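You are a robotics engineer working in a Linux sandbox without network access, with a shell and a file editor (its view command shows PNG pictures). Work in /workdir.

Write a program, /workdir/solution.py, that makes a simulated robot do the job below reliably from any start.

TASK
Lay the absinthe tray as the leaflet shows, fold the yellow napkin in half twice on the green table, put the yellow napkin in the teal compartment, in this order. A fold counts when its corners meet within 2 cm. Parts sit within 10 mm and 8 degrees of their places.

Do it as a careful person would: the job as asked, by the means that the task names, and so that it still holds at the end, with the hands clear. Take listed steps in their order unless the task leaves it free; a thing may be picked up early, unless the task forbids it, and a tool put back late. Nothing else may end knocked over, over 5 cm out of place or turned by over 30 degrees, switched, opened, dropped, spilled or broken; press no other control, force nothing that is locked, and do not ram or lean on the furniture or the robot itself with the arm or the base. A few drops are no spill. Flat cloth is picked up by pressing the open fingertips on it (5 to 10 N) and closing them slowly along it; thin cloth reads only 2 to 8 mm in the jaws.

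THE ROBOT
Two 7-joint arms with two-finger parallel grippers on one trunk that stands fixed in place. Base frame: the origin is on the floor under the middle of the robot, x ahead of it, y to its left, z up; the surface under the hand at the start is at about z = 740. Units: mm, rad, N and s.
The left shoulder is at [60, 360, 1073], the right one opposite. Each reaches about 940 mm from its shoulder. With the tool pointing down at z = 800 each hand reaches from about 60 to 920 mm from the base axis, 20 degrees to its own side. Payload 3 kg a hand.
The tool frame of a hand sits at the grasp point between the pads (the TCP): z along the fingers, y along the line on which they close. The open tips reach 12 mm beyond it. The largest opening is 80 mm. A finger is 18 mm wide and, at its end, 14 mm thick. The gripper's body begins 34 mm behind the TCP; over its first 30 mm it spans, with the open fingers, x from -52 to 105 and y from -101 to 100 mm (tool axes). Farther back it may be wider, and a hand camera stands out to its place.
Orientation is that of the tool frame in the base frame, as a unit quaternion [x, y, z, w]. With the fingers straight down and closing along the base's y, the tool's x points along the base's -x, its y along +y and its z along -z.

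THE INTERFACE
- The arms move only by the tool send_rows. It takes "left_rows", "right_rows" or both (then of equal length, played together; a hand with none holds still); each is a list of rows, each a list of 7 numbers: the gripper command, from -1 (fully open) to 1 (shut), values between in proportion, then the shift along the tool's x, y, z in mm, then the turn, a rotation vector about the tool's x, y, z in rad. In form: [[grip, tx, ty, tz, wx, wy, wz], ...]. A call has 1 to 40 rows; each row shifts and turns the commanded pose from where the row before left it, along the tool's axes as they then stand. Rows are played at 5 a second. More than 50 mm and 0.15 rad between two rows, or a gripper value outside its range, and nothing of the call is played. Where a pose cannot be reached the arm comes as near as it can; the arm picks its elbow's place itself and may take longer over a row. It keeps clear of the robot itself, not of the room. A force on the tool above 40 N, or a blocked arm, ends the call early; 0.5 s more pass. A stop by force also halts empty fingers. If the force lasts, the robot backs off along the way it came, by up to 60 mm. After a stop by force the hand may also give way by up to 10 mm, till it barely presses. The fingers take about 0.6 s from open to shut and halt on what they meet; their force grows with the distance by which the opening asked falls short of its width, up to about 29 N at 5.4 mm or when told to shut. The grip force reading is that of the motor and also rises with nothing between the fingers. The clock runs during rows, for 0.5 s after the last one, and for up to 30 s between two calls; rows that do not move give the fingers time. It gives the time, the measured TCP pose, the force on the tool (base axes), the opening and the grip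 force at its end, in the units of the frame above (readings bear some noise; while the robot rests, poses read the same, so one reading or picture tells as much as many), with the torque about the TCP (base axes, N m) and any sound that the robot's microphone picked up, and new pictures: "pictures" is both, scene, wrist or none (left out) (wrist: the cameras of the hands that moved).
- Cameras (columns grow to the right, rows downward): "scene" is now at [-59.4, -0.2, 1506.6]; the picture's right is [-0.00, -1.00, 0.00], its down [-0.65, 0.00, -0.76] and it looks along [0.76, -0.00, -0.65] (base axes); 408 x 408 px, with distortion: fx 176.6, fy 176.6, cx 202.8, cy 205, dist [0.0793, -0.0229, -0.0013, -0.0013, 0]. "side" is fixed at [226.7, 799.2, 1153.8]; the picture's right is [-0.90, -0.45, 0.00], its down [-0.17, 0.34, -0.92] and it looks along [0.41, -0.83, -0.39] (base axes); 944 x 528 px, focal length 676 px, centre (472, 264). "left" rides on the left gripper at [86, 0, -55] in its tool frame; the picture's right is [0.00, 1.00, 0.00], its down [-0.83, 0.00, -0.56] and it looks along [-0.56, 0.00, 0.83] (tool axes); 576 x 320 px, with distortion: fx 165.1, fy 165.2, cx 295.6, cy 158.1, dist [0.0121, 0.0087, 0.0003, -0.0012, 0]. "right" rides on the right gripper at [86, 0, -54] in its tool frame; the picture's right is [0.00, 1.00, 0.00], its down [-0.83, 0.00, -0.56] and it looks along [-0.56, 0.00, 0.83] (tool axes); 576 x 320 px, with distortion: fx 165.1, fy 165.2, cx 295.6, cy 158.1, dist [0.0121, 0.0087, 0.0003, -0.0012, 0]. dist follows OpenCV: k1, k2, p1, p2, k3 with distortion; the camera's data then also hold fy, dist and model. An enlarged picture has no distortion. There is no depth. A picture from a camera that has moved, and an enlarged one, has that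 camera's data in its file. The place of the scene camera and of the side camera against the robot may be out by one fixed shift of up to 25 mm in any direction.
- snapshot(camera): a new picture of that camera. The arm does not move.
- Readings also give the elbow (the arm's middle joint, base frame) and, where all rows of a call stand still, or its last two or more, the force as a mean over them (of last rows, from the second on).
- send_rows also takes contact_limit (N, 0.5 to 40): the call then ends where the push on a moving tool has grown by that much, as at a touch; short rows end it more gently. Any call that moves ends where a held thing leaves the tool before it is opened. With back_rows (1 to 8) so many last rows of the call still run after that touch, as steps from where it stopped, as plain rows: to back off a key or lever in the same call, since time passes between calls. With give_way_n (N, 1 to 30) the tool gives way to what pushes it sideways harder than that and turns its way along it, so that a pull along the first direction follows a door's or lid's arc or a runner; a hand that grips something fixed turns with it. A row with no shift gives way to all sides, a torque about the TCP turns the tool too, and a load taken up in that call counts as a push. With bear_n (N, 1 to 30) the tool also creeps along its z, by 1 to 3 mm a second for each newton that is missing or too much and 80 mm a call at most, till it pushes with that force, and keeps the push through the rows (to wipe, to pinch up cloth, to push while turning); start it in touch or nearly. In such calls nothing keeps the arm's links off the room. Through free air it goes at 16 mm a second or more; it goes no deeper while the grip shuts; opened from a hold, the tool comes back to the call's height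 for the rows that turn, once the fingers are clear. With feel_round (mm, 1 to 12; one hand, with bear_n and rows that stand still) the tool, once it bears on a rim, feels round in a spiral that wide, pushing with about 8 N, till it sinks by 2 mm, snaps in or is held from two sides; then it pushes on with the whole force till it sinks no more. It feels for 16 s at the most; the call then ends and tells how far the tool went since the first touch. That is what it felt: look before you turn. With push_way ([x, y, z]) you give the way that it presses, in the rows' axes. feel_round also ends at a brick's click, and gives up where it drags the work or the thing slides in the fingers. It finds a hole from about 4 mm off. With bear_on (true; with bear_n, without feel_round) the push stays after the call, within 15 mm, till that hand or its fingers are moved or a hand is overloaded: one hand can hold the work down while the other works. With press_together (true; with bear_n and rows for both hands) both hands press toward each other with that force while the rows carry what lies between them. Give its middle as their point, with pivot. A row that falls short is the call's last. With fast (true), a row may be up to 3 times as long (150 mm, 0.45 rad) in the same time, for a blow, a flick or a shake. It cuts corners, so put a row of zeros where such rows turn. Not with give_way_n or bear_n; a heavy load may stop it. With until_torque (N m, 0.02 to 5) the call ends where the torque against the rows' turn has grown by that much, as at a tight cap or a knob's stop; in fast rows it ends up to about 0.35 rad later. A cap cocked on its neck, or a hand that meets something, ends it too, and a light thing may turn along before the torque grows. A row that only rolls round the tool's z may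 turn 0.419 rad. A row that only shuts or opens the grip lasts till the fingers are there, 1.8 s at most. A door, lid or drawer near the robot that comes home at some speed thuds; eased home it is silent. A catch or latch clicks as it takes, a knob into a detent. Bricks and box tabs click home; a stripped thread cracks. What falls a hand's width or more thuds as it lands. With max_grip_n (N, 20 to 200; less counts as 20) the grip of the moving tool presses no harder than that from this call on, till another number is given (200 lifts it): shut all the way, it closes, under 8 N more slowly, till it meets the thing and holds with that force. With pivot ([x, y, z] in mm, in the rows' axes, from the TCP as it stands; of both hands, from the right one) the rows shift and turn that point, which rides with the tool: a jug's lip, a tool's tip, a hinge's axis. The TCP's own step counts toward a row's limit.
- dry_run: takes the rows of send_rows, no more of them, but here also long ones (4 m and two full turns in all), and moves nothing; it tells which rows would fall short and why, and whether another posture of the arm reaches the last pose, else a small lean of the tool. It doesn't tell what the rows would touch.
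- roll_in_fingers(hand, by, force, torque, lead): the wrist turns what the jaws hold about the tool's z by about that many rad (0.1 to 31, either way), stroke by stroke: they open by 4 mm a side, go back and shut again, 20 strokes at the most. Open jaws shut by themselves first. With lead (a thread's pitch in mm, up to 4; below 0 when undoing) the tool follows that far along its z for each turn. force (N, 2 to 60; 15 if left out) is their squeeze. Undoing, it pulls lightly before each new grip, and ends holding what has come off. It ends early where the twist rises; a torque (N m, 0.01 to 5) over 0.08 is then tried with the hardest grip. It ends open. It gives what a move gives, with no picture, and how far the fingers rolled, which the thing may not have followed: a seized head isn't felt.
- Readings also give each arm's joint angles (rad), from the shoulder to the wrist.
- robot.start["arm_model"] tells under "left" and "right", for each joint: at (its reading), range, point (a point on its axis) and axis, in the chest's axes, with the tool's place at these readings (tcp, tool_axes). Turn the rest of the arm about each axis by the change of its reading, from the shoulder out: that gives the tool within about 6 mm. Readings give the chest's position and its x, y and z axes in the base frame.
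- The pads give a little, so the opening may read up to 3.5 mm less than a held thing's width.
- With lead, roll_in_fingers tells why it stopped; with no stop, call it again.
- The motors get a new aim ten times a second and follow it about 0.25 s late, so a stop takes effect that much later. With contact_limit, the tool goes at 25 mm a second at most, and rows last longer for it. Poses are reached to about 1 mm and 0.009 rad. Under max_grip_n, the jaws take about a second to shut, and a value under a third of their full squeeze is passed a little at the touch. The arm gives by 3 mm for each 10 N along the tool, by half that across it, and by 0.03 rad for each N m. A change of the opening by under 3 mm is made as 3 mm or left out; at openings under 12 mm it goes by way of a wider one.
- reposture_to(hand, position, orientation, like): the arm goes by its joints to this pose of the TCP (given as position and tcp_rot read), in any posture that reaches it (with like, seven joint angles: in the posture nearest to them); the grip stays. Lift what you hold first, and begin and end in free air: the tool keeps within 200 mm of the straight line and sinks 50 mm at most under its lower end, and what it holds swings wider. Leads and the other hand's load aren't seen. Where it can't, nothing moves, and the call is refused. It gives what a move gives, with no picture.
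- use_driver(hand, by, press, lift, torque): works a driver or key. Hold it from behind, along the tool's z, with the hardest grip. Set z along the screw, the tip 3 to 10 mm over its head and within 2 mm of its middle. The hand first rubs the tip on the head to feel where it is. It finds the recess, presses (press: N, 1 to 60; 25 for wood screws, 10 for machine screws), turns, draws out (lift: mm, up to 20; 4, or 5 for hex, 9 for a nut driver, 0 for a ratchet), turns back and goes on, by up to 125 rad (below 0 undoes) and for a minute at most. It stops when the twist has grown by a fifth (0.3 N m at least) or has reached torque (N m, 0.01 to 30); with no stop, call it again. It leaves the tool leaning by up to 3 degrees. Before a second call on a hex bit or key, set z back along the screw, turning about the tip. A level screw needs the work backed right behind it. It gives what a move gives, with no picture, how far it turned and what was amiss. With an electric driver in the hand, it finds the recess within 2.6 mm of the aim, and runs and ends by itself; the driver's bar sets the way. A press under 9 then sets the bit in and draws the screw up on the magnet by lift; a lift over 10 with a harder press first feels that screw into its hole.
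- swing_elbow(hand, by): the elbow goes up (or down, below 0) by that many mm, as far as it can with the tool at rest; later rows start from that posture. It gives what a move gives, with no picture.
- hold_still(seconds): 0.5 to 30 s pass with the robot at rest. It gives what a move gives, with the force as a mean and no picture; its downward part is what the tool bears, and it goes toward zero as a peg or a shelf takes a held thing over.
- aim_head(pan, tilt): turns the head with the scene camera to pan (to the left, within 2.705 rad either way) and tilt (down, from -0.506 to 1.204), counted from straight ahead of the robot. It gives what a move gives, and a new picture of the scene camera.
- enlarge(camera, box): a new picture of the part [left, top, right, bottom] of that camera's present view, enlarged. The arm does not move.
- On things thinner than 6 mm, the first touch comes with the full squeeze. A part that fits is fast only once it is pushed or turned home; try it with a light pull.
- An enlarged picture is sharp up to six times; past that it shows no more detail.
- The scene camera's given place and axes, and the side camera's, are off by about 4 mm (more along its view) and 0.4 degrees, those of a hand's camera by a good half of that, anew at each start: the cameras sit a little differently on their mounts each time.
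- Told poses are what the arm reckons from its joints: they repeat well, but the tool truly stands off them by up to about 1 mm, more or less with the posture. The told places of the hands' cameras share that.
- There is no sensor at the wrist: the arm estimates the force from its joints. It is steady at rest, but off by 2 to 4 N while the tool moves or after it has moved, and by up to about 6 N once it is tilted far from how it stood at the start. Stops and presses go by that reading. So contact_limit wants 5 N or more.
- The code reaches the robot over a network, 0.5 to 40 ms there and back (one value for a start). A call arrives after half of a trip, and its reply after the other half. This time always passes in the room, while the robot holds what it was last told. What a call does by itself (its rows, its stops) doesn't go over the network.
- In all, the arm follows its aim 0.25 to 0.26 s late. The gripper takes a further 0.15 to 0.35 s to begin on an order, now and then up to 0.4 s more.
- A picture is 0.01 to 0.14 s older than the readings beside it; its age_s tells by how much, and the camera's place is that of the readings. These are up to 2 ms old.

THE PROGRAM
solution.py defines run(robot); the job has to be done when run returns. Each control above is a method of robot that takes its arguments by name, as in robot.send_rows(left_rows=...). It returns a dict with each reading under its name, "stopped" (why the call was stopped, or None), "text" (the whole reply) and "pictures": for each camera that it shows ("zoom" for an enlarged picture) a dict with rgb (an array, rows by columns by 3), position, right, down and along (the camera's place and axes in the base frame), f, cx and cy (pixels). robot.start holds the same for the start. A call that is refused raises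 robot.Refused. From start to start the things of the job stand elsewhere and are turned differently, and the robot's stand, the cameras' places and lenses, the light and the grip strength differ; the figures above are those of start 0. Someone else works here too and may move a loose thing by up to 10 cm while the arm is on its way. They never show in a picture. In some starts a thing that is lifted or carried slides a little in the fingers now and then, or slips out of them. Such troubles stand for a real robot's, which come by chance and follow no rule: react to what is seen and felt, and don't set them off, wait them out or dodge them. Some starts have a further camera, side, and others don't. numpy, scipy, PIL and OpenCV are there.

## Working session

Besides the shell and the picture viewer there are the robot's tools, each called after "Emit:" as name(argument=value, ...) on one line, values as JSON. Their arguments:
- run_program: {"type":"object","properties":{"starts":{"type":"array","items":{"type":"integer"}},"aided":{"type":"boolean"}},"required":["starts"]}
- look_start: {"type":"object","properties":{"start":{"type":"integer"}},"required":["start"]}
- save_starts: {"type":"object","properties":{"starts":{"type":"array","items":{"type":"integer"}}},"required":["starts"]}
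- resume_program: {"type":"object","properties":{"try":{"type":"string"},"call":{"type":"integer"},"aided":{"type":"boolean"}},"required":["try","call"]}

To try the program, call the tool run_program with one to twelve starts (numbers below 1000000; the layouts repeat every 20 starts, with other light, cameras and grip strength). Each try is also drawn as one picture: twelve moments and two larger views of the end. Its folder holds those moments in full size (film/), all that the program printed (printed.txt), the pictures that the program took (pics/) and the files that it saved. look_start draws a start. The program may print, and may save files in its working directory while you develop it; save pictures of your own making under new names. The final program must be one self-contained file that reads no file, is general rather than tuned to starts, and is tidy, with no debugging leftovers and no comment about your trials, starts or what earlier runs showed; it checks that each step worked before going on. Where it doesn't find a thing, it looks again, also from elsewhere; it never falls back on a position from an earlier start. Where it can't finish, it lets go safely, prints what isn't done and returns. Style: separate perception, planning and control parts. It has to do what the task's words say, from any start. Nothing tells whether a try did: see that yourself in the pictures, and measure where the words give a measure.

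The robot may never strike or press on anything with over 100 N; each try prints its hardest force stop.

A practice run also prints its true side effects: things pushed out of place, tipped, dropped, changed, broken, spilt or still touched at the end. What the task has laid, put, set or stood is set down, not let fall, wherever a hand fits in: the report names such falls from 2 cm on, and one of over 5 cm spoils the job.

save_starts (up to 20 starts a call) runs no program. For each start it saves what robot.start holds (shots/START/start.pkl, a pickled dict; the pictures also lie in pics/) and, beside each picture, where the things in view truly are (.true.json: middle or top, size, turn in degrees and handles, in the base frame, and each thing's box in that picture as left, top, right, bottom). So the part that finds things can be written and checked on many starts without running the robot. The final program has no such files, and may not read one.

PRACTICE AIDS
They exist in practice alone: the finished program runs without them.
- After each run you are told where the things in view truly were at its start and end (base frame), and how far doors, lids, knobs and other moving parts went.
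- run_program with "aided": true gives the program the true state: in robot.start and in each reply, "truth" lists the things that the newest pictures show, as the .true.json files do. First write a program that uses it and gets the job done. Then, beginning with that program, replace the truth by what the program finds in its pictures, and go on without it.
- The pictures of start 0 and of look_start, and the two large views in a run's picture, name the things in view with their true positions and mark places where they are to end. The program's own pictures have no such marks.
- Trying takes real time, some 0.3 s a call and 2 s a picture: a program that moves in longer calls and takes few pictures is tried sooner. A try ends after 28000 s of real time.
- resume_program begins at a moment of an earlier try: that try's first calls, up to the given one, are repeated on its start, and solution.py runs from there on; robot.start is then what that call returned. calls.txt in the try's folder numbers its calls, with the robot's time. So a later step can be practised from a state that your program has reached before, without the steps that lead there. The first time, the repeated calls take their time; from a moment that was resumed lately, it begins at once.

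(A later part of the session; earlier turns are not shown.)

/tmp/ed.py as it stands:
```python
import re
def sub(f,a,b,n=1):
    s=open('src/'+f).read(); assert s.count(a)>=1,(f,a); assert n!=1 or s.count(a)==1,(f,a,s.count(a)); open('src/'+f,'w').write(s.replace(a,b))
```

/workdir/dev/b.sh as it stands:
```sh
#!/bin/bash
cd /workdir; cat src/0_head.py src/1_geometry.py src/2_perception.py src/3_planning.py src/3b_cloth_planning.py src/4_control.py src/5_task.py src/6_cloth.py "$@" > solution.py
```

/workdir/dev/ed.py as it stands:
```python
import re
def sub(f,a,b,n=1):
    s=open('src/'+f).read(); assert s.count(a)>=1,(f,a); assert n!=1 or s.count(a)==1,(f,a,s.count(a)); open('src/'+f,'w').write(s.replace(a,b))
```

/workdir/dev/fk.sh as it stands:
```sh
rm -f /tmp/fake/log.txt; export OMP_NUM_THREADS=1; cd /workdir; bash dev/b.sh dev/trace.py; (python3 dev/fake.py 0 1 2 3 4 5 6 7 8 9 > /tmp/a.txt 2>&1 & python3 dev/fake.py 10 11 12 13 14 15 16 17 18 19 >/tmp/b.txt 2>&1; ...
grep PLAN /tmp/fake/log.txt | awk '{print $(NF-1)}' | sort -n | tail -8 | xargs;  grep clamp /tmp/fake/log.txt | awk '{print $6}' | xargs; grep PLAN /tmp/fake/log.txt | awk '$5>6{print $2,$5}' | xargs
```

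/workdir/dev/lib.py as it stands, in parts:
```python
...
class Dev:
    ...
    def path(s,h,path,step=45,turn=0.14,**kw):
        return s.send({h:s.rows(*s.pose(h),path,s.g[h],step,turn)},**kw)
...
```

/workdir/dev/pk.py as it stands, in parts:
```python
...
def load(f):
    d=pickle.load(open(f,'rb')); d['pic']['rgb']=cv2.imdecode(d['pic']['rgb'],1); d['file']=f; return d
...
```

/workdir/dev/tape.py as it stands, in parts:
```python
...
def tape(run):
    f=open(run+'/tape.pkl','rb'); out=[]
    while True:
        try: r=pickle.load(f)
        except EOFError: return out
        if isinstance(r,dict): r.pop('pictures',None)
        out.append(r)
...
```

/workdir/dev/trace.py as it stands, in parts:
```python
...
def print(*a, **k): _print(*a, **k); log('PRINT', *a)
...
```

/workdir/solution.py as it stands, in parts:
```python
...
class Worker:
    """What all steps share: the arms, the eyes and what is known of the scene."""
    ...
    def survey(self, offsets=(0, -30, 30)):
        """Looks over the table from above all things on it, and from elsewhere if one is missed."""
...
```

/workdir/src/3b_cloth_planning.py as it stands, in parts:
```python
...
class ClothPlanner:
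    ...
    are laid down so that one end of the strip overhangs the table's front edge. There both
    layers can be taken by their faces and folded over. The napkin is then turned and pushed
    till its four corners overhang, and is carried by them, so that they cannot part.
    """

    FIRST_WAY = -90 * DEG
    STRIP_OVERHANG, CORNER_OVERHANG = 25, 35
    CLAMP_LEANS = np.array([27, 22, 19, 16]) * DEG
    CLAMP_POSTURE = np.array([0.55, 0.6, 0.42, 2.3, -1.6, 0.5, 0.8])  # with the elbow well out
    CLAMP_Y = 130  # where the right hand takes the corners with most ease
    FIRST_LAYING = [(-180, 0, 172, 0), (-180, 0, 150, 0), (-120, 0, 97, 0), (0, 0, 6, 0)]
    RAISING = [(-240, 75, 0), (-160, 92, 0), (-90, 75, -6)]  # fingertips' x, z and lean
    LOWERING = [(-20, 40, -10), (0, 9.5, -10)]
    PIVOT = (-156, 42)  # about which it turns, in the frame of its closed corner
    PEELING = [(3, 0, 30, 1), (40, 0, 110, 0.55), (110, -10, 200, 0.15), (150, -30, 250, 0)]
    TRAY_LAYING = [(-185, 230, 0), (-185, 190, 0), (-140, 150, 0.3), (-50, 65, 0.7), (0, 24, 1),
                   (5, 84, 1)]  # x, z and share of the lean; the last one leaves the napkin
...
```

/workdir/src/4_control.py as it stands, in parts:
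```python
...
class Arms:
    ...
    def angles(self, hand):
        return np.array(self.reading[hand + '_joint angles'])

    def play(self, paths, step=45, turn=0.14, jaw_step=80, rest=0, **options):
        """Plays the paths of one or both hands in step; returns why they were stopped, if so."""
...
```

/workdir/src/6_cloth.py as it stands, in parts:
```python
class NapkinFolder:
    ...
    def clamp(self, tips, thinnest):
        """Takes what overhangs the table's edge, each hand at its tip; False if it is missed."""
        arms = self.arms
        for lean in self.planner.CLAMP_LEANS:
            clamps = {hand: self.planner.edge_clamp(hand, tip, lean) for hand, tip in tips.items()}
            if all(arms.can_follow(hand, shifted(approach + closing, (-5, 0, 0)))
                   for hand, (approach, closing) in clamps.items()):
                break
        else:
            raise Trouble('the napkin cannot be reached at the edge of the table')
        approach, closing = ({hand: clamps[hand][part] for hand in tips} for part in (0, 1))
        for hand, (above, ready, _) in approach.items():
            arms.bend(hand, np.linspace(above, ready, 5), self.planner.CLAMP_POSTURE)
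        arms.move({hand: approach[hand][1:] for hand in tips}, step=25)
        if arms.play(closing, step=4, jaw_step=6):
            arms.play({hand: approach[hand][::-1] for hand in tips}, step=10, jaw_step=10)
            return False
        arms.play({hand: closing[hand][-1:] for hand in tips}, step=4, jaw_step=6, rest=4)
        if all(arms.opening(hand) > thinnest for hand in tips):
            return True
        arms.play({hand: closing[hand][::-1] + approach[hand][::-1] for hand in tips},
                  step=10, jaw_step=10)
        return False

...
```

```bash
cd /workdir && cat > /tmp/e.py <<'E'
import sys; sys.path.insert(0,'dev')
from ed import sub
sub('3b_cloth_planning.py','[0.55, 0.6, 0.42, 2.3, -1.6, 0.5, 0.8]','[0.4, 0.6, 0.55, 2.3, -1.6, 0.5, 0.8]')
sub('6_cloth.py','''        if arms.play(closing, step=4, jaw_step=6):
''','''        straight_wrist = any(arms.angles(hand)[5] < 0.1 for hand in tips)  # it would flip over
        if straight_wrist or arms.play(closing, step=4, jaw_step=6):
''')
E
python3 /tmp/e.py; bash dev/fk.sh; awk '/class Planner/,0' src/3_planning.py
```

```text
0 calls 168 rows 2022 rep 52 dev 20 fold2:0.34(r4) stow:0.33(r4) j1/3/5 max [1.2  0.98 2.05] 8s
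1 calls 182 rows 2156 rep 54 dev 19 spoon:0.40(l4) fold1:0.38(r4) j1/3/5 max [0.95 1.01 1.99] 11s
2 calls 142 rows 1850 rep 47 dev 20 carafe:0.39(r4) saucer:0.37(r6) fold1:0.38(r4) stow:0.38(r4) j1/3/5 max [1.84 1.5  1.98] 7s
3 calls 157 rows 2001 rep 54 dev 20 carafe:0.34(r4) saucer:0.29(r6) fold2:0.34(r4) stow:0.32(r4) j1/3/5 max [2.02 1.44 2.05] 13s
4 calls 182 rows 2212 rep 52 dev 20 glass:0.39(l7) spoon:0.25(l7) cube:0.36(r2) fold1:0.38(r4) stow:0.37(r4) j1/3/5 max [1.2  0.97 2.03] 12s
5 calls 155 rows 1900 rep 48 dev 20 fold1:0.38(r4) stow:0.38(r4) j1/3/5 max [1.31 1.02 1.98] 7s
6 calls 157 rows 2008 rep 55 dev 20 carafe:0.37(r4) j1/3/5 max [1.37 1.33 2.07] 14s
7 calls 151 rows 1856 rep 49 dev 20 carafe:0.34(r4) fold1:0.33(r4) fold2:0.35(r4) stow:0.34(r4) j1/3/5 max [1.11 1.06 2.27] 6s
8 calls 182 rows 2227 rep 52 dev 20  j1/3/5 max [1.09 0.95 2.02] 10s
9 calls 165 rows 2047 rep 51 dev 19 fold2:0.34(r4) stow:0.33(r4) j1/3/5 max [1.03 1.09 1.99] 12s
10 calls 155 rows 1911 rep 55 dev 19 fold1:0.34(r4) fold2:0.30(r4) stow:0.36(l4) j1/3/5 max [1.51 1.1  2.02] 7s
11 calls 182 rows 2263 rep 49 dev 20 cube:0.36(r2) j1/3/5 max [0.93 0.91 2.02] 11s
12 calls 141 rows 1823 rep 56 dev 19 carafe:0.33(r4) spoon:0.36(r2) fold1:0.37(r4) fold2:0.32(r4) stow:0.28(r7) end:0.36(r7) j1/3/5 max [1.2  1.11 1.96] 8s
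13 calls 172 rows 2097 rep 55 dev 19 carafe:0.33(r4) saucer:0.24(r6) fold2:0.34(r4) stow:0.33(r4) j1/3/5 max [1.88 1.43 1.99] 12s
14 calls 155 rows 1957 rep 53 dev 20 carafe:0.35(r6) saucer:0.39(r7) fold1:0.38(r4) stow:0.38(r4) j1/3/5 max [1.56 1.17 1.98] 8s
15 calls 168 rows 2054 rep 43 dev 17 cube:0.36(r2) j1/3/5 max [1.07 0.92 1.85] 11s
16 calls 140 rows 1670 rep 45 dev 19 cube:0.39(l4) fold1:0.37(r4) fold2:0.32(r4) stow:0.26(r4) j1/3/5 max [1.34 0.94 1.96] 6s
17 calls 163 rows 1984 rep 57 dev 20 carafe:0.37(r4) fold1:0.39(r4) stow:0.39(r4) j1/3/5 max [1.46 1.25 2.24] 9s
18 calls 169 rows 2051 rep 58 dev 19 spoon:0.34(r4) fold1:0.38(r4) j1/3/5 max [1.16 0.98 1.99] 11s
19 calls 163 rows 1980 rep 45 dev 20 glass:0.36(l7) fold1:0.38(r4) stow:0.38(r4) j1/3/5 max [1.25 1.   1.98] 7s
2.8 3.0 3.0 4.1 4.4 4.7 5.0 5.4
lean 27 lean 27 lean lean 27 27 lean lean 27 27 lean lean 27 27 lean 27 lean 27 lean lean 27 27 lean 27 lean 27 lean 27 lean 27 lean 27 lean 27 lean 27 lean 27
saucer 6.1 cube 17.7 spoon 9.4 spoon 6.1 carafe 9.7 cube 12.1 cube 10.0 cube 7.8 cube 7.9 saucer 6.1
class Planner:
    """Chooses grasps and routes among the things of the scene, a dict of frames by name."""

    def __init__(self, scene, linkages):
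        self.scene, self.linkages = scene, linkages
        self.failures = []  # part, hand and yaw of each grasp that has led to trouble

    def places(self, name):
        """Where a part belongs, counted from the tray and from the part that bears it."""
        scene = self.scene
        places = placed(scene['tray'], [(*PLACES[name], 0)] * 2)
        if SUPPORT[name] != 'tray':
            seat = placed(scene[SUPPORT[name]], (BLADE_MIDDLE * (name == 'cube'), 0, 0))
            places[1, :2] += (seat - placed(scene['tray'], PLACES['saucer']))[:2]
        return places

    def goal(self, name):
        return self.places(name).mean(axis=0)

    def misfit(self, name):
        """How far a part is from its place, as a share of what the task allows."""
        errors = self.scene[name] - self.places(name)
        turn = wrap(errors[0, 3], 2 * math.pi / SYMMETRY[name]) * (SYMMETRY[name] != ROUND)
        return max(np.linalg.norm(errors[:, :3], axis=1).max() / 10, abs(turn) / (8 * DEG))

    def doubt(self, name, hand, yaw):
        """The cost of a grasp like those that have failed."""
        return sum(3 for failure in self.failures
                   if failure[:2] == (name, hand) and abs(wrap(failure[2] - yaw)) < 30 * DEG)

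    def prisms(self, points, skip):
        """For each prism near the points: their distances beside it and over its top."""
        low, high = points[..., :2].reshape(-1, 2).min(0), points[..., :2].reshape(-1, 2).max(0)
        for name, frame in self.scene.items():
            outside = np.linalg.norm(np.clip(frame[:2], low, high) - frame[:2])
            if name in skip or (outside > 400 and name != 'table'):
                continue
            local = seen_from(frame, points)
            for x, y, length, width, rounding, top in SOLIDS[name]:
                dx, dy = np.abs(local[..., 0] - x) - length, np.abs(local[..., 1] - y) - width
                beside = (np.hypot(np.maximum(dx, 0), np.maximum(dy, 0))
                          + np.minimum(np.maximum(dx, dy), 0) - rounding)
                yield beside, local[..., 2] - top

    def gaps(self, points, skip=()):
        """For each prism near the points: their distances from it."""
        for beside, over in self.prisms(points, skip):
            yield (np.hypot(np.maximum(beside, 0), np.maximum(over, 0))
                   + np.minimum(np.maximum(beside, over), 0))

    @staticmethod
    def hand_points(hand, poses, tool_points):
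        """The wrist, then the given points of the tool, at each of the poses."""
        points = poses[:, None, :3] + np.einsum('kij,nj->kni', tool_axes(poses), tool_points)
        return np.concatenate([wrist_centres(hand, poses)[:, None], points], axis=1)

    def crowding(self, hand, poses, opening, skip=()):
        """The cost of poses that bring the hand close to things."""
        points = self.hand_points(hand, poses, np.concatenate([HAND_BODY, finger_points(opening)]))
        cost, body = np.zeros(len(poses)), len(HAND_BODY) + 1
        for gap in self.gaps(points, skip):
            gap[:, 0] -= WRIST_RADIUS
            cost += penalty(gap[:, :body].min(axis=1), 3, 28)
            cost += penalty(gap[:, body:].min(axis=1), -1, 7)
        return cost

    def best_spins(self, hand, frame, local, turns, opening, skip):
        """Costs and turns about a thing's axis for a pose in its frame: a few good ones."""
        poses = wound(hand, [placed(spun(frame, turn), local) for turn in turns])
        cost = np.maximum(strain(hand, poses), strain(hand, shifted(poses, UP * 60)))
        if cost.min() < IMPOSSIBLE:
            cost += self.crowding(hand, poses, opening, skip)
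        chosen = []
        while cost.min() < IMPOSSIBLE and len(chosen) < 3:
            chosen.append((cost.min(), turns[cost.argmin()]))
            cost[np.abs(wrap(turns - chosen[-1][1])) < 40 * DEG] = IMPOSSIBLE
        return chosen

    def viewpoint(self, hand, point, yaw, height, slant):
        """A pose from which the hand's camera looks down at a point, if it can at that slant."""
        changes = lattice(spins(4), np.array([0, 17, 34]) * DEG, np.array([0, -15, 15]) * DEG)
        angles = changes + (yaw, slant - 19 * DEG, 0)
        poses = np.array([pose_at(point, *attitude) for attitude in angles])
        sight = (86 - height * math.sin(19 * DEG), 0, height * math.cos(19 * DEG) - 55)
        poses = wound(hand, shifted(poses, -tool_axes(poses) @ sight))
        cost = strain(hand, poses) + self.crowding(hand, poses, 80)
        return poses[np.argmin(cost + 2 * (changes[:, 0] > 0) + 6 * np.abs(changes[:, 1:]).sum(1))]

    def release_pose(self, move, held):
        target = self.goal(move.name) if move.spot is None else move.spot
        return wound(move.hand, placed(spun(target, move.spin), held))

    def carrying_cost(self, move):
        linkage = self.linkages[move.hand]
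        start = shifted(wound(move.hand, placed(self.scene[move.name], move.grasp)), UP * 50)
        end = self.release_pose(move, move.release)
        path = self.route(move.hand, start, shifted(end, UP * 35), linkage.natural(start), 30,
                          load_points(move.name, move.release), (move.name,))
        return linkage.rehearsal(linkage.natural(start), [*path, end, shifted(end, UP * 90)])

    def transfer(self, name, spot=None, bound=IMPOSSIBLE):
        """The best way for one hand to bring a part to its goal, or to a spot on the table."""
        frame, grip, turns = self.scene[name], GRIPS[name], spins(SYMMETRY[name])
        target = self.goal(name) if spot is None else spot
        on_rest = name == 'spoon' and frame[2] > TABLE + 10
        ways, options, best = grasps(name, on_rest, spot is not None), [], None
        for hand, (take, leave, cost) in itertools.product(HANDS, ways):
            takes = self.best_spins(hand, frame, take, turns, grip.opening,
                                    (name, 'rest') if on_rest else (name,))
            leaves = takes and self.best_spins(hand, target, leave, turns, grip.release, (name,))
            for (taking, turn), (leaving, spin) in itertools.product(takes, leaves):
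                grasp = placed((0, 0, 0, turn), take)
                total = cost + taking + leaving + self.doubt(name, hand, frame[3] + grasp[3])
                options.append(Transfer(total, name, hand, grasp, leave, spin, spot))
        for option in sorted(options, key=lambda option: option.cost)[:12]:
            if option.cost < bound - 0.5:
                option = option._replace(cost=option.cost + self.carrying_cost(option))
                if option.cost < bound:
                    best, bound = option, option.cost
        return best

    def free_spots(self, name, napkin):
        """Clear spots that both arms reach, the most promising first."""
        front, frame, goal = self.scene['table'][0], self.scene[name], self.goal(name)
        size = np.linalg.norm(outline_points(name), axis=1).max()
        spots = lattice(np.arange(front + size + 35, 760, 30), np.arange(-300, 301, 30), (TABLE,))
        cost = sum(np.linalg.norm(spots[:, :2] - end[:2], axis=1) for end in (frame, goal)) / 150
        for hand in HANDS:
            cost += penalty(830 - np.linalg.norm(spots[:, :2] - shoulder(hand)[:2], axis=1), 0, 90)
        for beside, over in self.prisms(spots, (name, 'table')):
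            cost += penalty(beside - size, 8, 40 if over[0] > -30 else 110)
        inside = np.array([cv2.pointPolygonTest(napkin[:, :2].astype('f4'), tuple(spot[:2]), True)
                           for spot in spots])
        cost += 1.5 * (inside > 0) + 4 * (np.abs(inside) < size + 12)
        spots[:, 2] += inside > 0
        return [spots[i] for i in np.argsort(cost)[:4] if cost[i] < IMPOSSIBLE]

    def next_transfer(self, name, napkin):
        """Straight to the goal if one hand can do that with ease, else by way of a free spot."""
        best = self.transfer(name)
        if best and best.cost < 12:
            return best
        bound = best.cost - 6 if best else IMPOSSIBLE
        turns = spins(8) if name == 'spoon' else [self.scene['tray'][3]]
        for point, turn in itertools.product(self.free_spots(name, napkin), turns):
            spot = np.array([*point, turn])
            first = self.transfer(name, spot, bound)
            second = first and Planner({**self.scene, name: spot}, self.linkages).transfer(
                name, bound=bound - first.cost)
            if second:
                best, bound = first, first.cost + second.cost
        if best is None:
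            raise Trouble(f'no way to bring the {name} to its place')
        return best

    def route(self, hand, start, goal, angles, opening, load=(), skip=()):
        """Poses from start to goal that keep the hand and its load, in tool points, off all things.

        The load stays low, and over the bare table where it can.
        """
        tool = np.concatenate([HAND_BODY, finger_points(opening), np.reshape(load, (-1, 3))])
        middle, best = (start + goal) / 2, (math.inf, None)
        detours = [np.zeros(3), *ring(90, 0, 6), *ring(190, 0, 8)]
        for detour, share in itertools.product(detours, (0.5, 0.1, 0.9)):
            via = shifted(middle, detour)
            via[3:] = start[3:] + share * (goal[3:] - start[3:])
            corners = np.array([start, via, goal])
            path = np.vstack([start, divided(corners, step_counts(corners, 30, 0.14))])
            rise, exposed = np.zeros(len(path)), np.zeros(len(path), bool)
            for beside, over in self.prisms(self.hand_points(hand, path, tool), skip):
                beside[:, 0] -= WRIST_RADIUS
                over[:, 0] -= WRIST_RADIUS
                rise = np.maximum(rise, np.where(beside < 24, 16 - over, 0).max(axis=1))
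            if len(load):
                for beside, _ in self.prisms(self.hand_points(hand, path, load), (*skip, 'table')):
                    exposed |= beside[:, 1:].min(axis=1) < 12
            height = path[:, 2] + ndimage.maximum_filter1d(rise, 3)
            path[:, 2] = np.minimum(np.maximum.accumulate(height),
                                    np.maximum.accumulate(height[::-1])[::-1])
            climb = path[:, 2].max() - max(start[2], goal[2])
            effort = strain(hand, path).max() - strain(hand, np.array([start, goal])).max()
            effort = max(0, effort) + 0.7 * max(0, exposed.sum() - 4)
            cost = len(path) * 0.3 + climb / (12 if len(load) else 40) + effort
            if cost < best[0]:
                path = np.vstack([path, goal])
                winding = self.linkages[hand].rehearsal(angles, [start, *path])
                best = min(best, (cost + winding, path), key=lambda option: option[0])
                if climb < 15 and effort + winding < 1:
                    break
        return best[1]
```

```bash
cd /workdir && bash dev/b.sh && cat > /tmp/rp.py <<'E'
import sys,pickle,glob; sys.path[:0]=['/workdir']
from solution import *
np.set_printoptions(precision=1,suppress=True)
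class R:
    class Refused(Exception): pass
    def __init__(s,run): s.f=open(run+'/tape.pkl','rb'); s.start=s.read()
    def read(s):
        r=pickle.load(s.f)
        for p in r.get('pictures',{}).values(): p['rgb']=cv2.imdecode(p['rgb'],1)
        s.T={**getattr(s,'T',{}),**{t['name']:t for t in r.get('truth') or []}}
        return r
    def __getattr__(s,n):
        if n=='T': raise AttributeError
        return lambda **k: s.read()
for run in sys.argv[1:]:
    r=R(run); w=Worker(r); w.survey()
    out=[]
    for k,e in dict(carafe='carafe', saucer='saucer', glass='glass', spoon='slotted spoon', cube='cube').items():
        t=[t for n,t in r.T.items() if n.endswith(e)][0]
        out.append(k+' '+str(w.scene[k][:3]-[*t['centre'][:2],t['foot_top_z'][0]]))
    print(run[-3:],*out,flush=True)
E
export OMP_NUM_THREADS=1; python3 /tmp/rp.py runs/092_start877 runs/092_start860 runs/092_start862 & python3 /tmp/rp.py runs/092_start867 runs/092_start871 runs/092_start872; wait; cp -r src old/src_094; cp solution.py old/sol_094.py
```

```text
877 carafe [-2.9 -2.   0. ] saucer [-2.8 -1.2  0. ] glass [-1.5 -1.8  0. ] spoon [-1.9 -1.8  0. ] cube [-3.7 -1.9  0. ]
867 carafe [-0.6  0.1  0. ] saucer [0.8 0.7 0. ] glass [0.6 0.8 0. ] spoon [ 1.1 -0.2  0. ] cube [-0.8  0.8  0. ]
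860 carafe [-1.2  0.1  0. ] saucer [-1.2  2.4  0. ] glass [-0.1  1.4  0. ] spoon [-1.1  1.   0. ] cube [0.9 1.5 0. ]
871 carafe [-1.3 -0.5  0. ] saucer [-0.6  0.3  0. ] glass [-0.8  0.8  0. ] spoon [-0.7 -0.7  0. ] cube [-1.  -0.7  0. ]
862 carafe [-5.1  4.1  0. ] saucer [-0.9  0.6  0. ] glass [-0.5 -0.4  0. ] spoon [-2.   0.2  0. ] cube [-1.4  0.1  0. ]
872 carafe [-0.4 -3.2  0. ] saucer [-0.9 -1.9  0. ] glass [-0.1 -1.5  0. ] spoon [-0.4 -2.6  0. ] cube [-0.6 -2.7 -1. ]
```

Emit:
run_program(starts=[1030,1031,1032,1033,1034,1035,1036,1037,1038,1039,1027,1022])

```text
start 1030: the program ran to its end; ended at 543 s after 265 calls; force stops 0; side effects: none; picture: runs/094_start1030/film.png
truly, at the start (base frame, mm): walnut serving tray middle [535.0, -536.0, 751.0], turned -81.0 degrees; corked water carafe middle [564.0, 114.0, 794.0], turned 178.0 degrees; green-rimmed saucer middle [383.0, 170.0, 749.0], turned -88.0 degrees; absinthe glass middle [759.0, 249.0, 803.0], turned 40.0 degrees; slotted spoon middle [479.0, 314.0, 760.0], turned -152.0 degrees; sugar cube middle [498.0, 101.0, 748.0], turned -33.0 degrees; yellow napkin middle [476.0, -106.0, 740.0], its own corners [[315.0, 47.0, 741.0], [324.0, -256.0, 741.0], [627.0, -253.0, 741.0], [619.0, 50.0, 741.0]], 100% lying open; green table top [620.0, -100.0, 740.0], turned -90.0 degrees; teal compartment top [470.0, -546.0, 746.0], turned -81.0 degrees; leaflet middle [771.0, -124.0, 873.0], turned -88.0 degrees
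truly, at the end (base frame, mm): walnut serving tray middle [535.0, -536.0, 751.0], turned -81.0 degrees; corked water carafe middle [646.0, -579.0, 800.0], turned 111.0 degrees; green-rimmed saucer middle [632.0, -479.0, 755.0], turned -170.0 degrees; absinthe glass middle [631.0, -480.0, 814.0], turned -26.0 degrees; slotted spoon middle [626.0, -455.0, 880.0], turned 98.0 degrees; sugar cube middle [630.0, -480.0, 888.0], turned -81.0 degrees; yellow napkin middle [459.0, -539.0, 749.0], its own corners [[532.0, -467.0, 747.0], [531.0, -471.0, 748.0], [523.0, -473.0, 750.0], [525.0, -482.0, 747.0]], 26% lying open; green table top [620.0, -100.0, 740.0], turned -90.0 degrees; teal compartment top [470.0, -546.0, 746.0], turned -81.0 degrees

start 1031: the program ran to its end; ended at 626 s after 293 calls; force stops 0; side effects: none; picture: runs/094_start1031/film.png
truly, at the start (base frame, mm): walnut serving tray middle [773.0, -477.0, 751.0], turned -77.0 degrees; corked water carafe middle [876.0, 352.0, 794.0], turned -53.0 degrees; green-rimmed saucer middle [600.0, 179.0, 749.0], turned -96.0 degrees; absinthe glass middle [862.0, 211.0, 803.0], turned 103.0 degrees; slotted spoon middle [656.0, 335.0, 760.0], turned -159.0 degrees; sugar cube middle [871.0, -65.0, 748.0], turned -76.0 degrees; yellow napkin middle [666.0, -46.0, 740.0], its own corners [[503.0, 104.0, 741.0], [516.0, -198.0, 741.0], [820.0, -191.0, 741.0], [806.0, 112.0, 741.0]], 100% lying open; green table top [820.0, -50.0, 740.0], turned -90.0 degrees; teal compartment top [709.0, -491.0, 746.0], turned -77.0 degrees; spoon rest middle [674.0, 342.0, 749.0], turned -69.0 degrees
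truly, at the end (base frame, mm): walnut serving tray middle [773.0, -477.0, 751.0], turned -77.0 degrees; corked water carafe middle [888.0, -514.0, 800.0], turned -161.0 degrees; green-rimmed saucer middle [868.0, -416.0, 755.0], turned -140.0 degrees; absinthe glass middle [866.0, -415.0, 814.0], turned -19.0 degrees; slotted spoon middle [861.0, -392.0, 880.0], turned 102.0 degrees; sugar cube middle [865.0, -416.0, 888.0], turned -167.0 degrees; yellow napkin middle [701.0, -491.0, 749.0], its own corners [[764.0, -410.0, 747.0], [757.0, -412.0, 749.0], [752.0, -416.0, 750.0], [759.0, -419.0, 747.0]], 27% lying open; green table top [820.0, -50.0, 740.0], turned -90.0 degrees; teal compartment top [709.0, -492.0, 746.0], turned -77.0 degrees

start 1032: the program ran to its end; ended at 566 s after 286 calls; force stops 0; side effects: none; picture: runs/094_start1032/film.png
truly, at the start (base frame, mm): walnut serving tray middle [486.0, -429.0, 751.0], turned 130.0 degrees; corked water carafe middle [352.0, 402.0, 794.0], turned -109.0 degrees; green-rimmed saucer middle [345.0, 202.0, 749.0], turned -92.0 degrees; absinthe glass middle [468.0, 235.0, 803.0], turned 92.0 degrees; slotted spoon middle [536.0, 337.0, 760.0], turned 177.0 degrees; sugar cube middle [481.0, 42.0, 749.0], turned -70.0 degrees; yellow napkin middle [466.0, -46.0, 740.0], its own corners [[303.0, 104.0, 741.0], [316.0, -198.0, 741.0], [620.0, -190.0, 741.0], [606.0, 112.0, 741.0]], 100% lying open; green table top [620.0, -50.0, 740.0], turned -90.0 degrees; teal compartment top [536.0, -387.0, 746.0], turned 130.0 degrees; leaflet middle [779.0, 70.0, 873.0], turned -85.0 degrees; spoon rest middle [555.0, 336.0, 749.0], turned -93.0 degrees
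truly, at the end (base frame, mm): walnut serving tray middle [486.0, -429.0, 751.0], turned 130.0 degrees; corked water carafe middle [364.0, -446.0, 800.0], turned -44.0 degrees; green-rimmed saucer middle [432.0, -526.0, 755.0], turned 24.0 degrees; absinthe glass middle [434.0, -525.0, 814.0], turned 9.0 degrees; slotted spoon middle [450.0, -545.0, 880.0], turned -51.0 degrees; sugar cube middle [433.0, -525.0, 888.0], turned -141.0 degrees; yellow napkin middle [534.0, -392.0, 750.0], its own corners [[437.0, -380.0, 748.0], [439.0, -373.0, 750.0], [445.0, -381.0, 753.0], [445.0, -375.0, 747.0]], 27% lying open; green table top [620.0, -50.0, 740.0], turned -90.0 degrees; teal compartment top [536.0, -387.0, 746.0], turned 130.0 degrees
Looking again: stopped in row 10 (right hand): the held thing left the tool; the commanded pose is now the measured one

start 1033: the program ran to its end; ended at 603 s after 290 calls; force stops 0; side effects: none; picture: runs/094_start1033/film.png
truly, at the start (base frame, mm): walnut serving tray middle [674.0, -414.0, 751.0], turned 65.0 degrees; corked water carafe middle [788.0, 158.0, 794.0], turned 119.0 degrees; green-rimmed saucer middle [434.0, 242.0, 749.0], turned -26.0 degrees; absinthe glass middle [577.0, 214.0, 803.0], turned -5.0 degrees; slotted spoon middle [567.0, 368.0, 760.0], turned 180.0 degrees; sugar cube middle [718.0, 437.0, 748.0], turned -84.0 degrees; yellow napkin middle [543.0, -3.0, 740.0], its own corners [[371.0, 137.0, 741.0], [403.0, -164.0, 741.0], [705.0, -138.0, 741.0], [673.0, 163.0, 741.0]], 100% lying open; green table top [720.0, 0.0, 740.0], turned -90.0 degrees; teal compartment top [733.0, -442.0, 746.0], turned 65.0 degrees; leaflet middle [958.0, 5.0, 873.0],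 turned -93.0 degrees; spoon rest middle [586.0, 368.0, 749.0], turned -90.0 degrees
truly, at the end (base frame, mm): walnut serving tray middle [674.0, -414.0, 751.0], turned 65.0 degrees; corked water carafe middle [607.0, -315.0, 800.0], turned 123.0 degrees; green-rimmed saucer middle [566.0, -410.0, 755.0], turned 49.0 degrees; absinthe glass middle [566.0, -408.0, 814.0], turned -61.0 degrees; slotted spoon middle [554.0, -428.0, 880.0], turned -115.0 degrees; sugar cube middle [565.0, -404.0, 888.0], turned -115.0 degrees; yellow napkin middle [734.0, -445.0, 749.0], its own corners [[634.0, -474.0, 747.0], [638.0, -471.0, 748.0], [645.0, -474.0, 750.0], [643.0, -467.0, 747.0]], 28% lying open; green table top [720.0, 0.0, 740.0], turned -90.0 degrees; teal compartment top [733.0, -442.0, 746.0], turned 65.0 degrees

start 1034: the program ran to its end; ended at 555 s after 269 calls; force stops 0; side effects: none; picture: runs/094_start1034/film.png
truly, at the start (base frame, mm): walnut serving tray middle [670.0, -493.0, 751.0], turned 170.0 degrees; corked water carafe middle [777.0, 153.0, 794.0], turned 41.0 degrees; green-rimmed saucer middle [512.0, 159.0, 749.0], turned -90.0 degrees; absinthe glass middle [660.0, 154.0, 803.0], turned 139.0 degrees; slotted spoon middle [608.0, 261.0, 760.0], turned -177.0 degrees; sugar cube middle [758.0, 344.0, 748.0], turned 115.0 degrees; yellow napkin middle [604.0, -77.0, 740.0], its own corners [[454.0, 86.0, 741.0], [442.0, -216.0, 741.0], [745.0, -234.0, 741.0], [757.0, 68.0, 741.0]], 100% lying open; green table top [770.0, -100.0, 740.0], turned -90.0 degrees; teal compartment top [681.0, -428.0, 746.0], turned 170.0 degrees; spoon rest middle [627.0, 262.0, 749.0], turned -87.0 degrees; leaflet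 middle [944.0, -132.0, 873.0], turned -91.0 degrees
truly, at the end (base frame, mm): walnut serving tray middle [670.0, -493.0, 751.0], turned 170.0 degrees; corked water carafe middle [594.0, -583.0, 800.0], turned -148.0 degrees; green-rimmed saucer middle [695.0, -600.0, 755.0], turned -40.0 degrees; absinthe glass middle [694.0, -602.0, 814.0], turned 69.0 degrees; slotted spoon middle [716.0, -606.0, 880.0], turned -10.0 degrees; sugar cube middle [693.0, -601.0, 888.0], turned -9.0 degrees; yellow napkin middle [677.0, -437.0, 749.0], its own corners [[596.0, -495.0, 747.0], [601.0, -496.0, 748.0], [608.0, -495.0, 749.0], [602.0, -486.0, 747.0]], 26% lying open; green table top [770.0, -100.0, 740.0], turned -90.0 degrees; teal compartment top [681.0, -428.0, 746.0], turned 170.0 degrees

start 1035: the program ran to its end; ended at 625 s after 299 calls; force stops 0; side effects: none; picture: runs/094_start1035/film.png
truly, at the start (base frame, mm): walnut serving tray middle [714.0, -431.0, 751.0], turned -134.0 degrees; corked water carafe middle [783.0, 160.0, 794.0], turned -89.0 degrees; green-rimmed saucer middle [554.0, 225.0, 749.0], turned -180.0 degrees; absinthe glass middle [689.0, 157.0, 803.0], turned -100.0 degrees; slotted spoon middle [689.0, 346.0, 760.0], turned -164.0 degrees; sugar cube middle [807.0, 54.0, 749.0], turned -4.0 degrees; yellow napkin middle [666.0, -46.0, 740.0], its own corners [[503.0, 104.0, 741.0], [516.0, -198.0, 741.0], [820.0, -190.0, 741.0], [806.0, 112.0, 741.0]], 100% lying open; green table top [820.0, -50.0, 740.0], turned -90.0 degrees; teal compartment top [666.0, -385.0, 746.0], turned -134.0 degrees; spoon rest middle [707.0, 351.0, 749.0], turned -74.0 degrees; leaflet middle [965.0, 36.0,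 873.0], turned -93.0 degrees
truly, at the end (base frame, mm): walnut serving tray middle [714.0, -431.0, 751.0], turned -134.0 degrees; corked water carafe middle [746.0, -547.0, 800.0], turned -55.0 degrees; green-rimmed saucer middle [815.0, -474.0, 755.0], turned 137.0 degrees; absinthe glass middle [816.0, -479.0, 814.0], turned -135.0 degrees; slotted spoon middle [833.0, -457.0, 880.0], turned 46.0 degrees; sugar cube middle [816.0, -475.0, 888.0], turned -44.0 degrees; yellow napkin middle [662.0, -381.0, 750.0], its own corners [[768.0, -388.0, 747.0], [758.0, -384.0, 748.0], [752.0, -378.0, 750.0], [755.0, -389.0, 747.0]], 28% lying open; green table top [820.0, -50.0, 740.0], turned -90.0 degrees; teal compartment top [666.0, -385.0, 746.0], turned -134.0 degrees
Looking again: stopped in row 6 (right hand): the held thing left the tool; the commanded pose is now the measured one

start 1036: the program ran to its end; ended at 482 s after 240 calls; force stops 0; side effects: none; picture: runs/094_start1036/film.png
truly, at the start (base frame, mm): walnut serving tray middle [512.0, -321.0, 751.0], turned -108.0 degrees; corked water carafe middle [667.0, 34.0, 794.0], turned -122.0 degrees; green-rimmed saucer middle [380.0, 251.0, 749.0], turned -102.0 degrees; absinthe glass middle [553.0, 250.0, 803.0], turned -118.0 degrees; slotted spoon middle [449.0, 366.0, 760.0], turned 177.0 degrees; sugar cube middle [411.0, 94.0, 749.0], turned 61.0 degrees; yellow napkin middle [466.0, 4.0, 740.0], its own corners [[303.0, 154.0, 741.0], [316.0, -148.0, 741.0], [620.0, -141.0, 741.0], [606.0, 162.0, 741.0]], 100% lying open; green table top [620.0, 0.0, 740.0], turned -90.0 degrees; teal compartment top [449.0, -300.0, 746.0], turned -108.0 degrees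; leaflet middle [853.0, 12.0, 873.0], turned -89.0 degrees; spoon rest middle [468.0, 365.0, 749.0], turned -93.0 degrees
truly, at the end (base frame, mm): walnut serving tray middle [512.0, -321.0, 751.0], turned -108.0 degrees; corked water carafe middle [592.0, -411.0, 800.0], turned -154.0 degrees; green-rimmed saucer middle [624.0, -314.0, 755.0], turned 166.0 degrees; absinthe glass middle [623.0, -315.0, 814.0], turned -165.0 degrees; slotted spoon middle [630.0, -291.0, 880.0], turned 72.0 degrees; sugar cube middle [623.0, -315.0, 888.0], turned 73.0 degrees; yellow napkin middle [441.0, -304.0, 750.0], its own corners [[531.0, -258.0, 747.0], [528.0, -259.0, 749.0], [519.0, -255.0, 752.0], [524.0, -268.0, 747.0]], 27% lying open; green table top [620.0, 0.0, 740.0], turned -90.0 degrees; teal compartment top [449.0, -300.0, 746.0], turned -108.0 degrees

start 1037: the program ran to its end; ended at 564 s after 281 calls; force stops 0; side effects: none; picture: runs/094_start1037/film.png
truly, at the start (base frame, mm): walnut serving tray middle [659.0, -206.0, 751.0], turned 76.0 degrees; corked water carafe middle [815.0, 295.0, 794.0], turned 42.0 degrees; green-rimmed saucer middle [527.0, 340.0, 749.0], turned -93.0 degrees; absinthe glass middle [705.0, 350.0, 803.0], turned -93.0 degrees; slotted spoon middle [706.0, 505.0, 760.0], turned 152.0 degrees; sugar cube middle [613.0, 305.0, 748.0], turned -152.0 degrees; yellow napkin middle [616.0, 104.0, 740.0], its own corners [[453.0, 254.0, 741.0], [466.0, -48.0, 741.0], [770.0, -41.0, 741.0], [756.0, 262.0, 741.0]], 100% lying open; green table top [770.0, 100.0, 740.0], turned -90.0 degrees; teal compartment top [723.0, -222.0, 746.0], turned 76.0 degrees
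truly, at the end (base frame, mm): walnut serving tray middle [659.0, -206.0, 751.0], turned 76.0 degrees; corked water carafe middle [575.0, -122.0, 800.0], turned -61.0 degrees; green-rimmed saucer middle [550.0, -220.0, 755.0], turned -153.0 degrees; absinthe glass middle [550.0, -220.0, 814.0], turned -137.0 degrees; slotted spoon middle [543.0, -245.0, 880.0], turned -103.0 degrees; sugar cube middle [549.0, -223.0, 888.0], turned 166.0 degrees; yellow napkin middle [727.0, -225.0, 749.0], its own corners [[634.0, -272.0, 748.0], [640.0, -269.0, 749.0], [647.0, -270.0, 750.0], [645.0, -268.0, 747.0]], 27% lying open; green table top [770.0, 100.0, 740.0], turned -90.0 degrees; teal compartment top [723.0, -222.0, 746.0], turned 76.0 degrees

start 1038: the program ran to its end; ended at 591 s after 286 calls; force stops 0; side effects: none; picture: runs/094_start1038/film.png
truly, at the start (base frame, mm): walnut serving tray middle [584.0, -408.0, 751.0], turned -163.0 degrees; corked water carafe middle [656.0, 218.0, 794.0], turned 92.0 degrees; green-rimmed saucer middle [439.0, 247.0, 749.0], turned 176.0 degrees; absinthe glass middle [709.0, 380.0, 803.0], turned -34.0 degrees; slotted spoon middle [436.0, 395.0, 760.0], turned 161.0 degrees; sugar cube middle [531.0, 63.0, 749.0], turned 179.0 degrees; yellow napkin middle [516.0, 4.0, 740.0], its own corners [[353.0, 154.0, 741.0], [366.0, -148.0, 741.0], [670.0, -141.0, 741.0], [656.0, 162.0, 741.0]], 100% lying open; green table top [670.0, 0.0, 740.0], turned -90.0 degrees; teal compartment top [565.0, -345.0, 746.0], turned -163.0 degrees; spoon rest middle [454.0, 389.0, 749.0], turned -109.0 degrees; leaflet middle [884.0, 79.0, 873.0], turned -87.0 degrees
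truly, at the end (base frame, mm): walnut serving tray middle [584.0, -408.0, 751.0], turned -163.0 degrees; corked water carafe middle [558.0, -525.0, 800.0], turned 49.0 degrees; green-rimmed saucer middle [654.0, -493.0, 755.0], turned 41.0 degrees; absinthe glass middle [653.0, -494.0, 814.0], turned -106.0 degrees; slotted spoon middle [677.0, -487.0, 880.0], turned 18.0 degrees; sugar cube middle [654.0, -495.0, 888.0], turned 108.0 degrees; yellow napkin middle [566.0, -356.0, 749.0], its own corners [[512.0, -446.0, 747.0], [514.0, -436.0, 749.0], [520.0, -433.0, 750.0], [517.0, -435.0, 747.0]], 27% lying open; green table top [670.0, 0.0, 740.0], turned -90.0 degrees; teal compartment top [565.0, -345.0, 746.0], turned -163.0 degrees

start 1039: the program ran to its end; ended at 554 s after 270 calls; force stops 0; side effects: none; picture: runs/094_start1039/film.png
truly, at the start (base frame, mm): walnut serving tray middle [637.0, -381.0, 751.0], turned -22.0 degrees; corked water carafe middle [810.0, 212.0, 794.0], turned 175.0 degrees; green-rimmed saucer middle [526.0, 243.0, 749.0], turned -25.0 degrees; absinthe glass middle [634.0, 485.0, 803.0], turned 75.0 degrees; slotted spoon middle [543.0, 376.0, 760.0], turned 177.0 degrees; sugar cube middle [776.0, 412.0, 748.0], turned 60.0 degrees; yellow napkin middle [616.0, 4.0, 740.0], its own corners [[453.0, 154.0, 741.0], [466.0, -148.0, 741.0], [770.0, -141.0, 741.0], [756.0, 162.0, 741.0]], 100% lying open; green table top [770.0, 0.0, 740.0], turned -90.0 degrees; teal compartment top [612.0, -442.0, 746.0], turned -22.0 degrees; spoon rest middle [562.0, 375.0, 749.0], turned -93.0 degrees
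truly, at the end (base frame, mm): walnut serving tray middle [637.0, -381.0, 751.0], turned -22.0 degrees; corked water carafe middle [734.0, -308.0, 800.0], turned 123.0 degrees; green-rimmed saucer middle [641.0, -274.0, 755.0], turned -106.0 degrees; absinthe glass middle [639.0, -271.0, 814.0], turned 53.0 degrees; slotted spoon middle [616.0, -262.0, 880.0], turned 158.0 degrees; sugar cube middle [638.0, -271.0, 888.0], turned -22.0 degrees; yellow napkin middle [610.0, -446.0, 749.0], its own corners [[572.0, -351.0, 747.0], [575.0, -356.0, 748.0], [571.0, -363.0, 750.0], [579.0, -358.0, 747.0]], 27% lying open; green table top [770.0, 0.0, 740.0], turned -90.0 degrees; teal compartment top [612.0, -442.0, 746.0], turned -22.0 degrees

start 1027: the program ran to its end; ended at 526 s after 258 calls; force stops 0; side effects: none; picture: runs/094_start1027/film.png
truly, at the start (base frame, mm): walnut serving tray middle [583.0, -261.0, 751.0], turned -38.0 degrees; corked water carafe middle [751.0, 308.0, 794.0], turned -127.0 degrees; green-rimmed saucer middle [449.0, 334.0, 749.0], turned 87.0 degrees; absinthe glass middle [599.0, 298.0, 803.0], turned 3.0 degrees; slotted spoon middle [633.0, 493.0, 760.0], turned 153.0 degrees; sugar cube middle [726.0, 194.0, 748.0], turned 96.0 degrees; yellow napkin middle [566.0, 104.0, 740.0], its own corners [[403.0, 254.0, 741.0], [416.0, -48.0, 741.0], [720.0, -41.0, 741.0], [706.0, 262.0, 741.0]], 100% lying open; green table top [720.0, 100.0, 740.0], turned -90.0 degrees; teal compartment top [543.0, -313.0, 746.0], turned -38.0 degrees; spoon rest middle [650.0, 484.0, 749.0], turned -117.0 degrees
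truly, at the end (base frame, mm): walnut serving tray middle [583.0, -261.0, 751.0], turned -38.0 degrees; corked water carafe middle [693.0, -216.0, 800.0], turned -135.0 degrees; green-rimmed saucer middle [614.0, -158.0, 755.0], turned -17.0 degrees; absinthe glass middle [614.0, -154.0, 814.0], turned -37.0 degrees; slotted spoon middle [595.0, -137.0, 880.0], turned 142.0 degrees; sugar cube middle [615.0, -153.0, 888.0], turned 52.0 degrees; yellow napkin middle [538.0, -315.0, 749.0], its own corners [[530.0, -211.0, 747.0], [529.0, -217.0, 748.0], [526.0, -223.0, 750.0], [534.0, -222.0, 747.0]], 28% lying open; green table top [720.0, 100.0, 740.0], turned -90.0 degrees; teal compartment top [543.0, -313.0, 746.0], turned -38.0 degrees

start 1022: the program ran to its end; ended at 522 s after 248 calls; force stops 0; side effects: none; picture: runs/094_start1022/film.png
truly, at the start (base frame, mm): walnut serving tray middle [623.0, -251.0, 751.0], turned 97.0 degrees; corked water carafe middle [813.0, 105.0, 794.0], turned 175.0 degrees; green-rimmed saucer middle [558.0, 295.0, 749.0], turned -115.0 degrees; absinthe glass middle [852.0, 414.0, 803.0], turned -180.0 degrees; slotted spoon middle [596.0, 458.0, 760.0], turned 175.0 degrees; sugar cube middle [695.0, 297.0, 748.0], turned 4.0 degrees; yellow napkin middle [616.0, 54.0, 740.0], its own corners [[453.0, 204.0, 741.0], [466.0, -98.0, 741.0], [770.0, -91.0, 741.0], [756.0, 212.0, 741.0]], 100% lying open; green table top [770.0, 50.0, 740.0], turned -90.0 degrees; teal compartment top [689.0, -243.0, 746.0], turned 97.0 degrees; spoon rest middle [615.0, 456.0, 749.0], turned -95.0 degrees
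truly, at the end (base frame, mm): walnut serving tray middle [623.0, -251.0, 751.0], turned 97.0 degrees; corked water carafe middle [513.0, -203.0, 800.0], turned 108.0 degrees; green-rimmed saucer middle [528.0, -300.0, 755.0], turned -48.0 degrees; absinthe glass middle [527.0, -301.0, 814.0], turned 158.0 degrees; slotted spoon middle [531.0, -328.0, 880.0], turned -83.0 degrees; sugar cube middle [527.0, -302.0, 888.0], turned 8.0 degrees; yellow napkin middle [692.0, -242.0, 749.0], its own corners [[627.0, -321.0, 747.0], [633.0, -319.0, 748.0], [637.0, -317.0, 750.0], [631.0, -310.0, 747.0]], 27% lying open; green table top [770.0, 50.0, 740.0], turned -90.0 degrees; teal compartment top [689.0, -243.0, 746.0], turned 97.0 degrees
```

```bash
cd /workdir && cmp solution.py old/sol_094.py && echo same && ls runs/094_start1032 && cat > /tmp/chk.py <<'E'
import numpy as np
# start: tray(x,y,yaw), carafe, saucer, glass, spoon(x,y,yaw), cube(x,y,yaw), napkin middle, corners
D={
1030:((535,-536,-81),(646,-579),(632,-479),(631,-480),(626,-455,98),(630,-480,-81),(459,-539),[[532,-467,747],[531,-471,748],[523,-473,750],[525,-482,747]]),
1031:((773,-477,-77),(888,-514),(868,-416),(866,-415),(861,-392,102),(865,-416,-167),(701,-491),[[764,-410,747],[757,-412,749],[752,-416,750],[759,-419,747]]),
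1032:((486,-429,130),(364,-446),(432,-526),(434,-525),(450,-545,-51),(433,-525,-141),(534,-392),[[437,-380,748],[439,-373,750],[445,-381,753],[445,-375,747]]),
1033:((674,-414,65),(607,-315),(566,-410),(566,-408),(554,-428,-115),(565,-404,-115),(734,-445),[[634,-474,747],[638,-471,748],[645,-474,750],[643,-467,747]]),
1034:((670,-493,170),(594,-583),(695,-600),(694,-602),(716,-606,-10),(693,-601,-9),(677,-437),[[596,-495,747],[601,-496,748],[608,-495,749],[602,-486,747]]),
1035:((714,-431,-134),(746,-547),(815,-474),(816,-479),(833,-457,46),(816,-475,-44),(662,-381),[[768,-388,747],[758,-384,748],[752,-378,750],[755,-389,747]]),
1036:((512,-321,-108),(592,-411),(624,-314),(623,-315),(630,-291,72),(623,-315,73),(441,-304),[[531,-258,747],[528,-259,749],[519,-255,752],[524,-268,747]]),
1037:((659,-206,76),(575,-122),(550,-220),(550,-220),(543,-245,-103),(549,-223,166),(727,-225),[[634,-272,748],[640,-269,749],[647,-270,750],[645,-268,747]]),
1038:((584,-408,-163),(558,-525),(654,-493),(653,-494),(677,-487,18),(654,-495,108),(566,-356),[[512,-446,747],[514,-436,749],[520,-433,750],[517,-435,747]]),
1039:((637,-381,-22),(734,-308),(641,-274),(639,-271),(616,-262,158),(638,-271,-22),(610,-446),[[572,-351,747],[575,-356,748],[571,-363,750],[579,-358,747]]),
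1027:((583,-261,-38),(693,-216),(614,-158),(614,-154),(595,-137,142),(615,-153,52),(538,-315),[[530,-211,747],[529,-217,748],[526,-223,750],[534,-222,747]]),
1022:((623,-251,97),(513,-203),(528,-300),(527,-301),(531,-328,-83),(527,-302,8),(692,-242),[[627,-321,747],[633,-319,748],[637,-317,750],[631,-310,747]]),
}
for k,(T,ca,sa,gl,sp,cu,nm,C) in D.items():
    a=np.radians(T[2]); R=np.array([[np.cos(a),np.sin(a)],[-np.sin(a),np.cos(a)]]); L=lambda p:R@(np.array(p[:2])-T[:2])
    e=lambda p,q:np.linalg.norm(L(p)-q); big=(-39.5,103.8); C=np.array(C)
    print(k,'carafe %.1f saucer %.1f glass %.1f spoon %.1f/%d° cube %.1f/%d°'%(e(ca,(61.4,103.8)),e(sa,big),e(gl,big),e(sp,(-64.8,103.8)),(sp[2]-T[2])%360-180,e(cu,big),(cu[2]-T[2]+45)%90-45),
      '| corners %.1f'%max(np.linalg.norm(p-q) for p in C for q in C),'| middle off %.0f'%e(nm,(0,-66)),'corner extent %.0f of 99'%max(np.abs(L(c)-(0,-66)).max() for c in C))
E
python3 /tmp/chk.py; for s in 1032 1035; do echo == $s; cat runs/094_start$s/printed.txt; grep -n -i -B3 -A3 "left the tool" runs/094_start$s/calls.txt | cut -c1-220; done
```

```text
same
calls.txt
film
film.png
pics
printed.txt
solution.py
1030 carafe 1.8 saucer 1.9 glass 0.8 spoon 1.6/-1° cube 1.5/0° | corners 16.6 | middle off 13 corner extent 74 of 99
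1031 carafe 0.5 saucer 2.9 glass 0.8 spoon 2.1/-1° cube 0.9/0° | corners 13.7 | middle off 8 corner extent 72 of 99
1032 carafe 4.0 saucer 0.1 glass 2.3 spoon 1.9/-1° cube 1.5/-1° | corners 10.4 | middle off 6 corner extent 73 of 99
1033 carafe 1.2 saucer 4.9 glass 3.5 spoon 1.7/0° cube 2.6/0° | corners 11.4 | middle off 3 corner extent 77 of 99
1034 carafe 2.9 saucer 4.6 glass 3.1 spoon 0.5/0° cube 2.4/1° | corners 12.2 | middle off 10 corner extent 81 of 99
1035 carafe 0.3 saucer 1.3 glass 4.3 spoon 0.8/0° cube 0.3/0° | corners 19.1 | middle off 6 corner extent 75 of 99
1036 carafe 0.5 saucer 1.9 glass 0.5 spoon 0.9/0° cube 0.5/1° | corners 14.8 | middle off 9 corner extent 66 of 99
1037 carafe 2.0 saucer 1.5 glass 1.5 spoon 1.3/1° cube 3.8/0° | corners 13.3 | middle off 5 corner extent 74 of 99
1038 carafe 2.4 saucer 3.3 glass 1.9 spoon 1.5/1° cube 2.0/1° | corners 15.6 | middle off 11 corner extent 81 of 99
1039 carafe 1.2 saucer 4.4 glass 1.1 spoon 1.5/0° cube 1.6/0° | corners 12.4 | middle off 4 corner extent 72 of 99
1027 carafe 2.5 saucer 3.6 glass 2.0 spoon 2.5/0° cube 2.0/0° | corners 13.0 | middle off 5 corner extent 73 of 99
1022 carafe 0.6 saucer 4.3 glass 2.9 spoon 3.1/0° cube 2.4/1° | corners 11.7 | middle off 4 corner extent 71 of 99
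== 1032
Looking again: stopped in row 10 (right hand): the held thing left the tool; the commanded pose is now the measured one
== 1035
Looking again: stopped in row 6 (right hand): the held thing left the tool; the commanded pose is now the measured one
```

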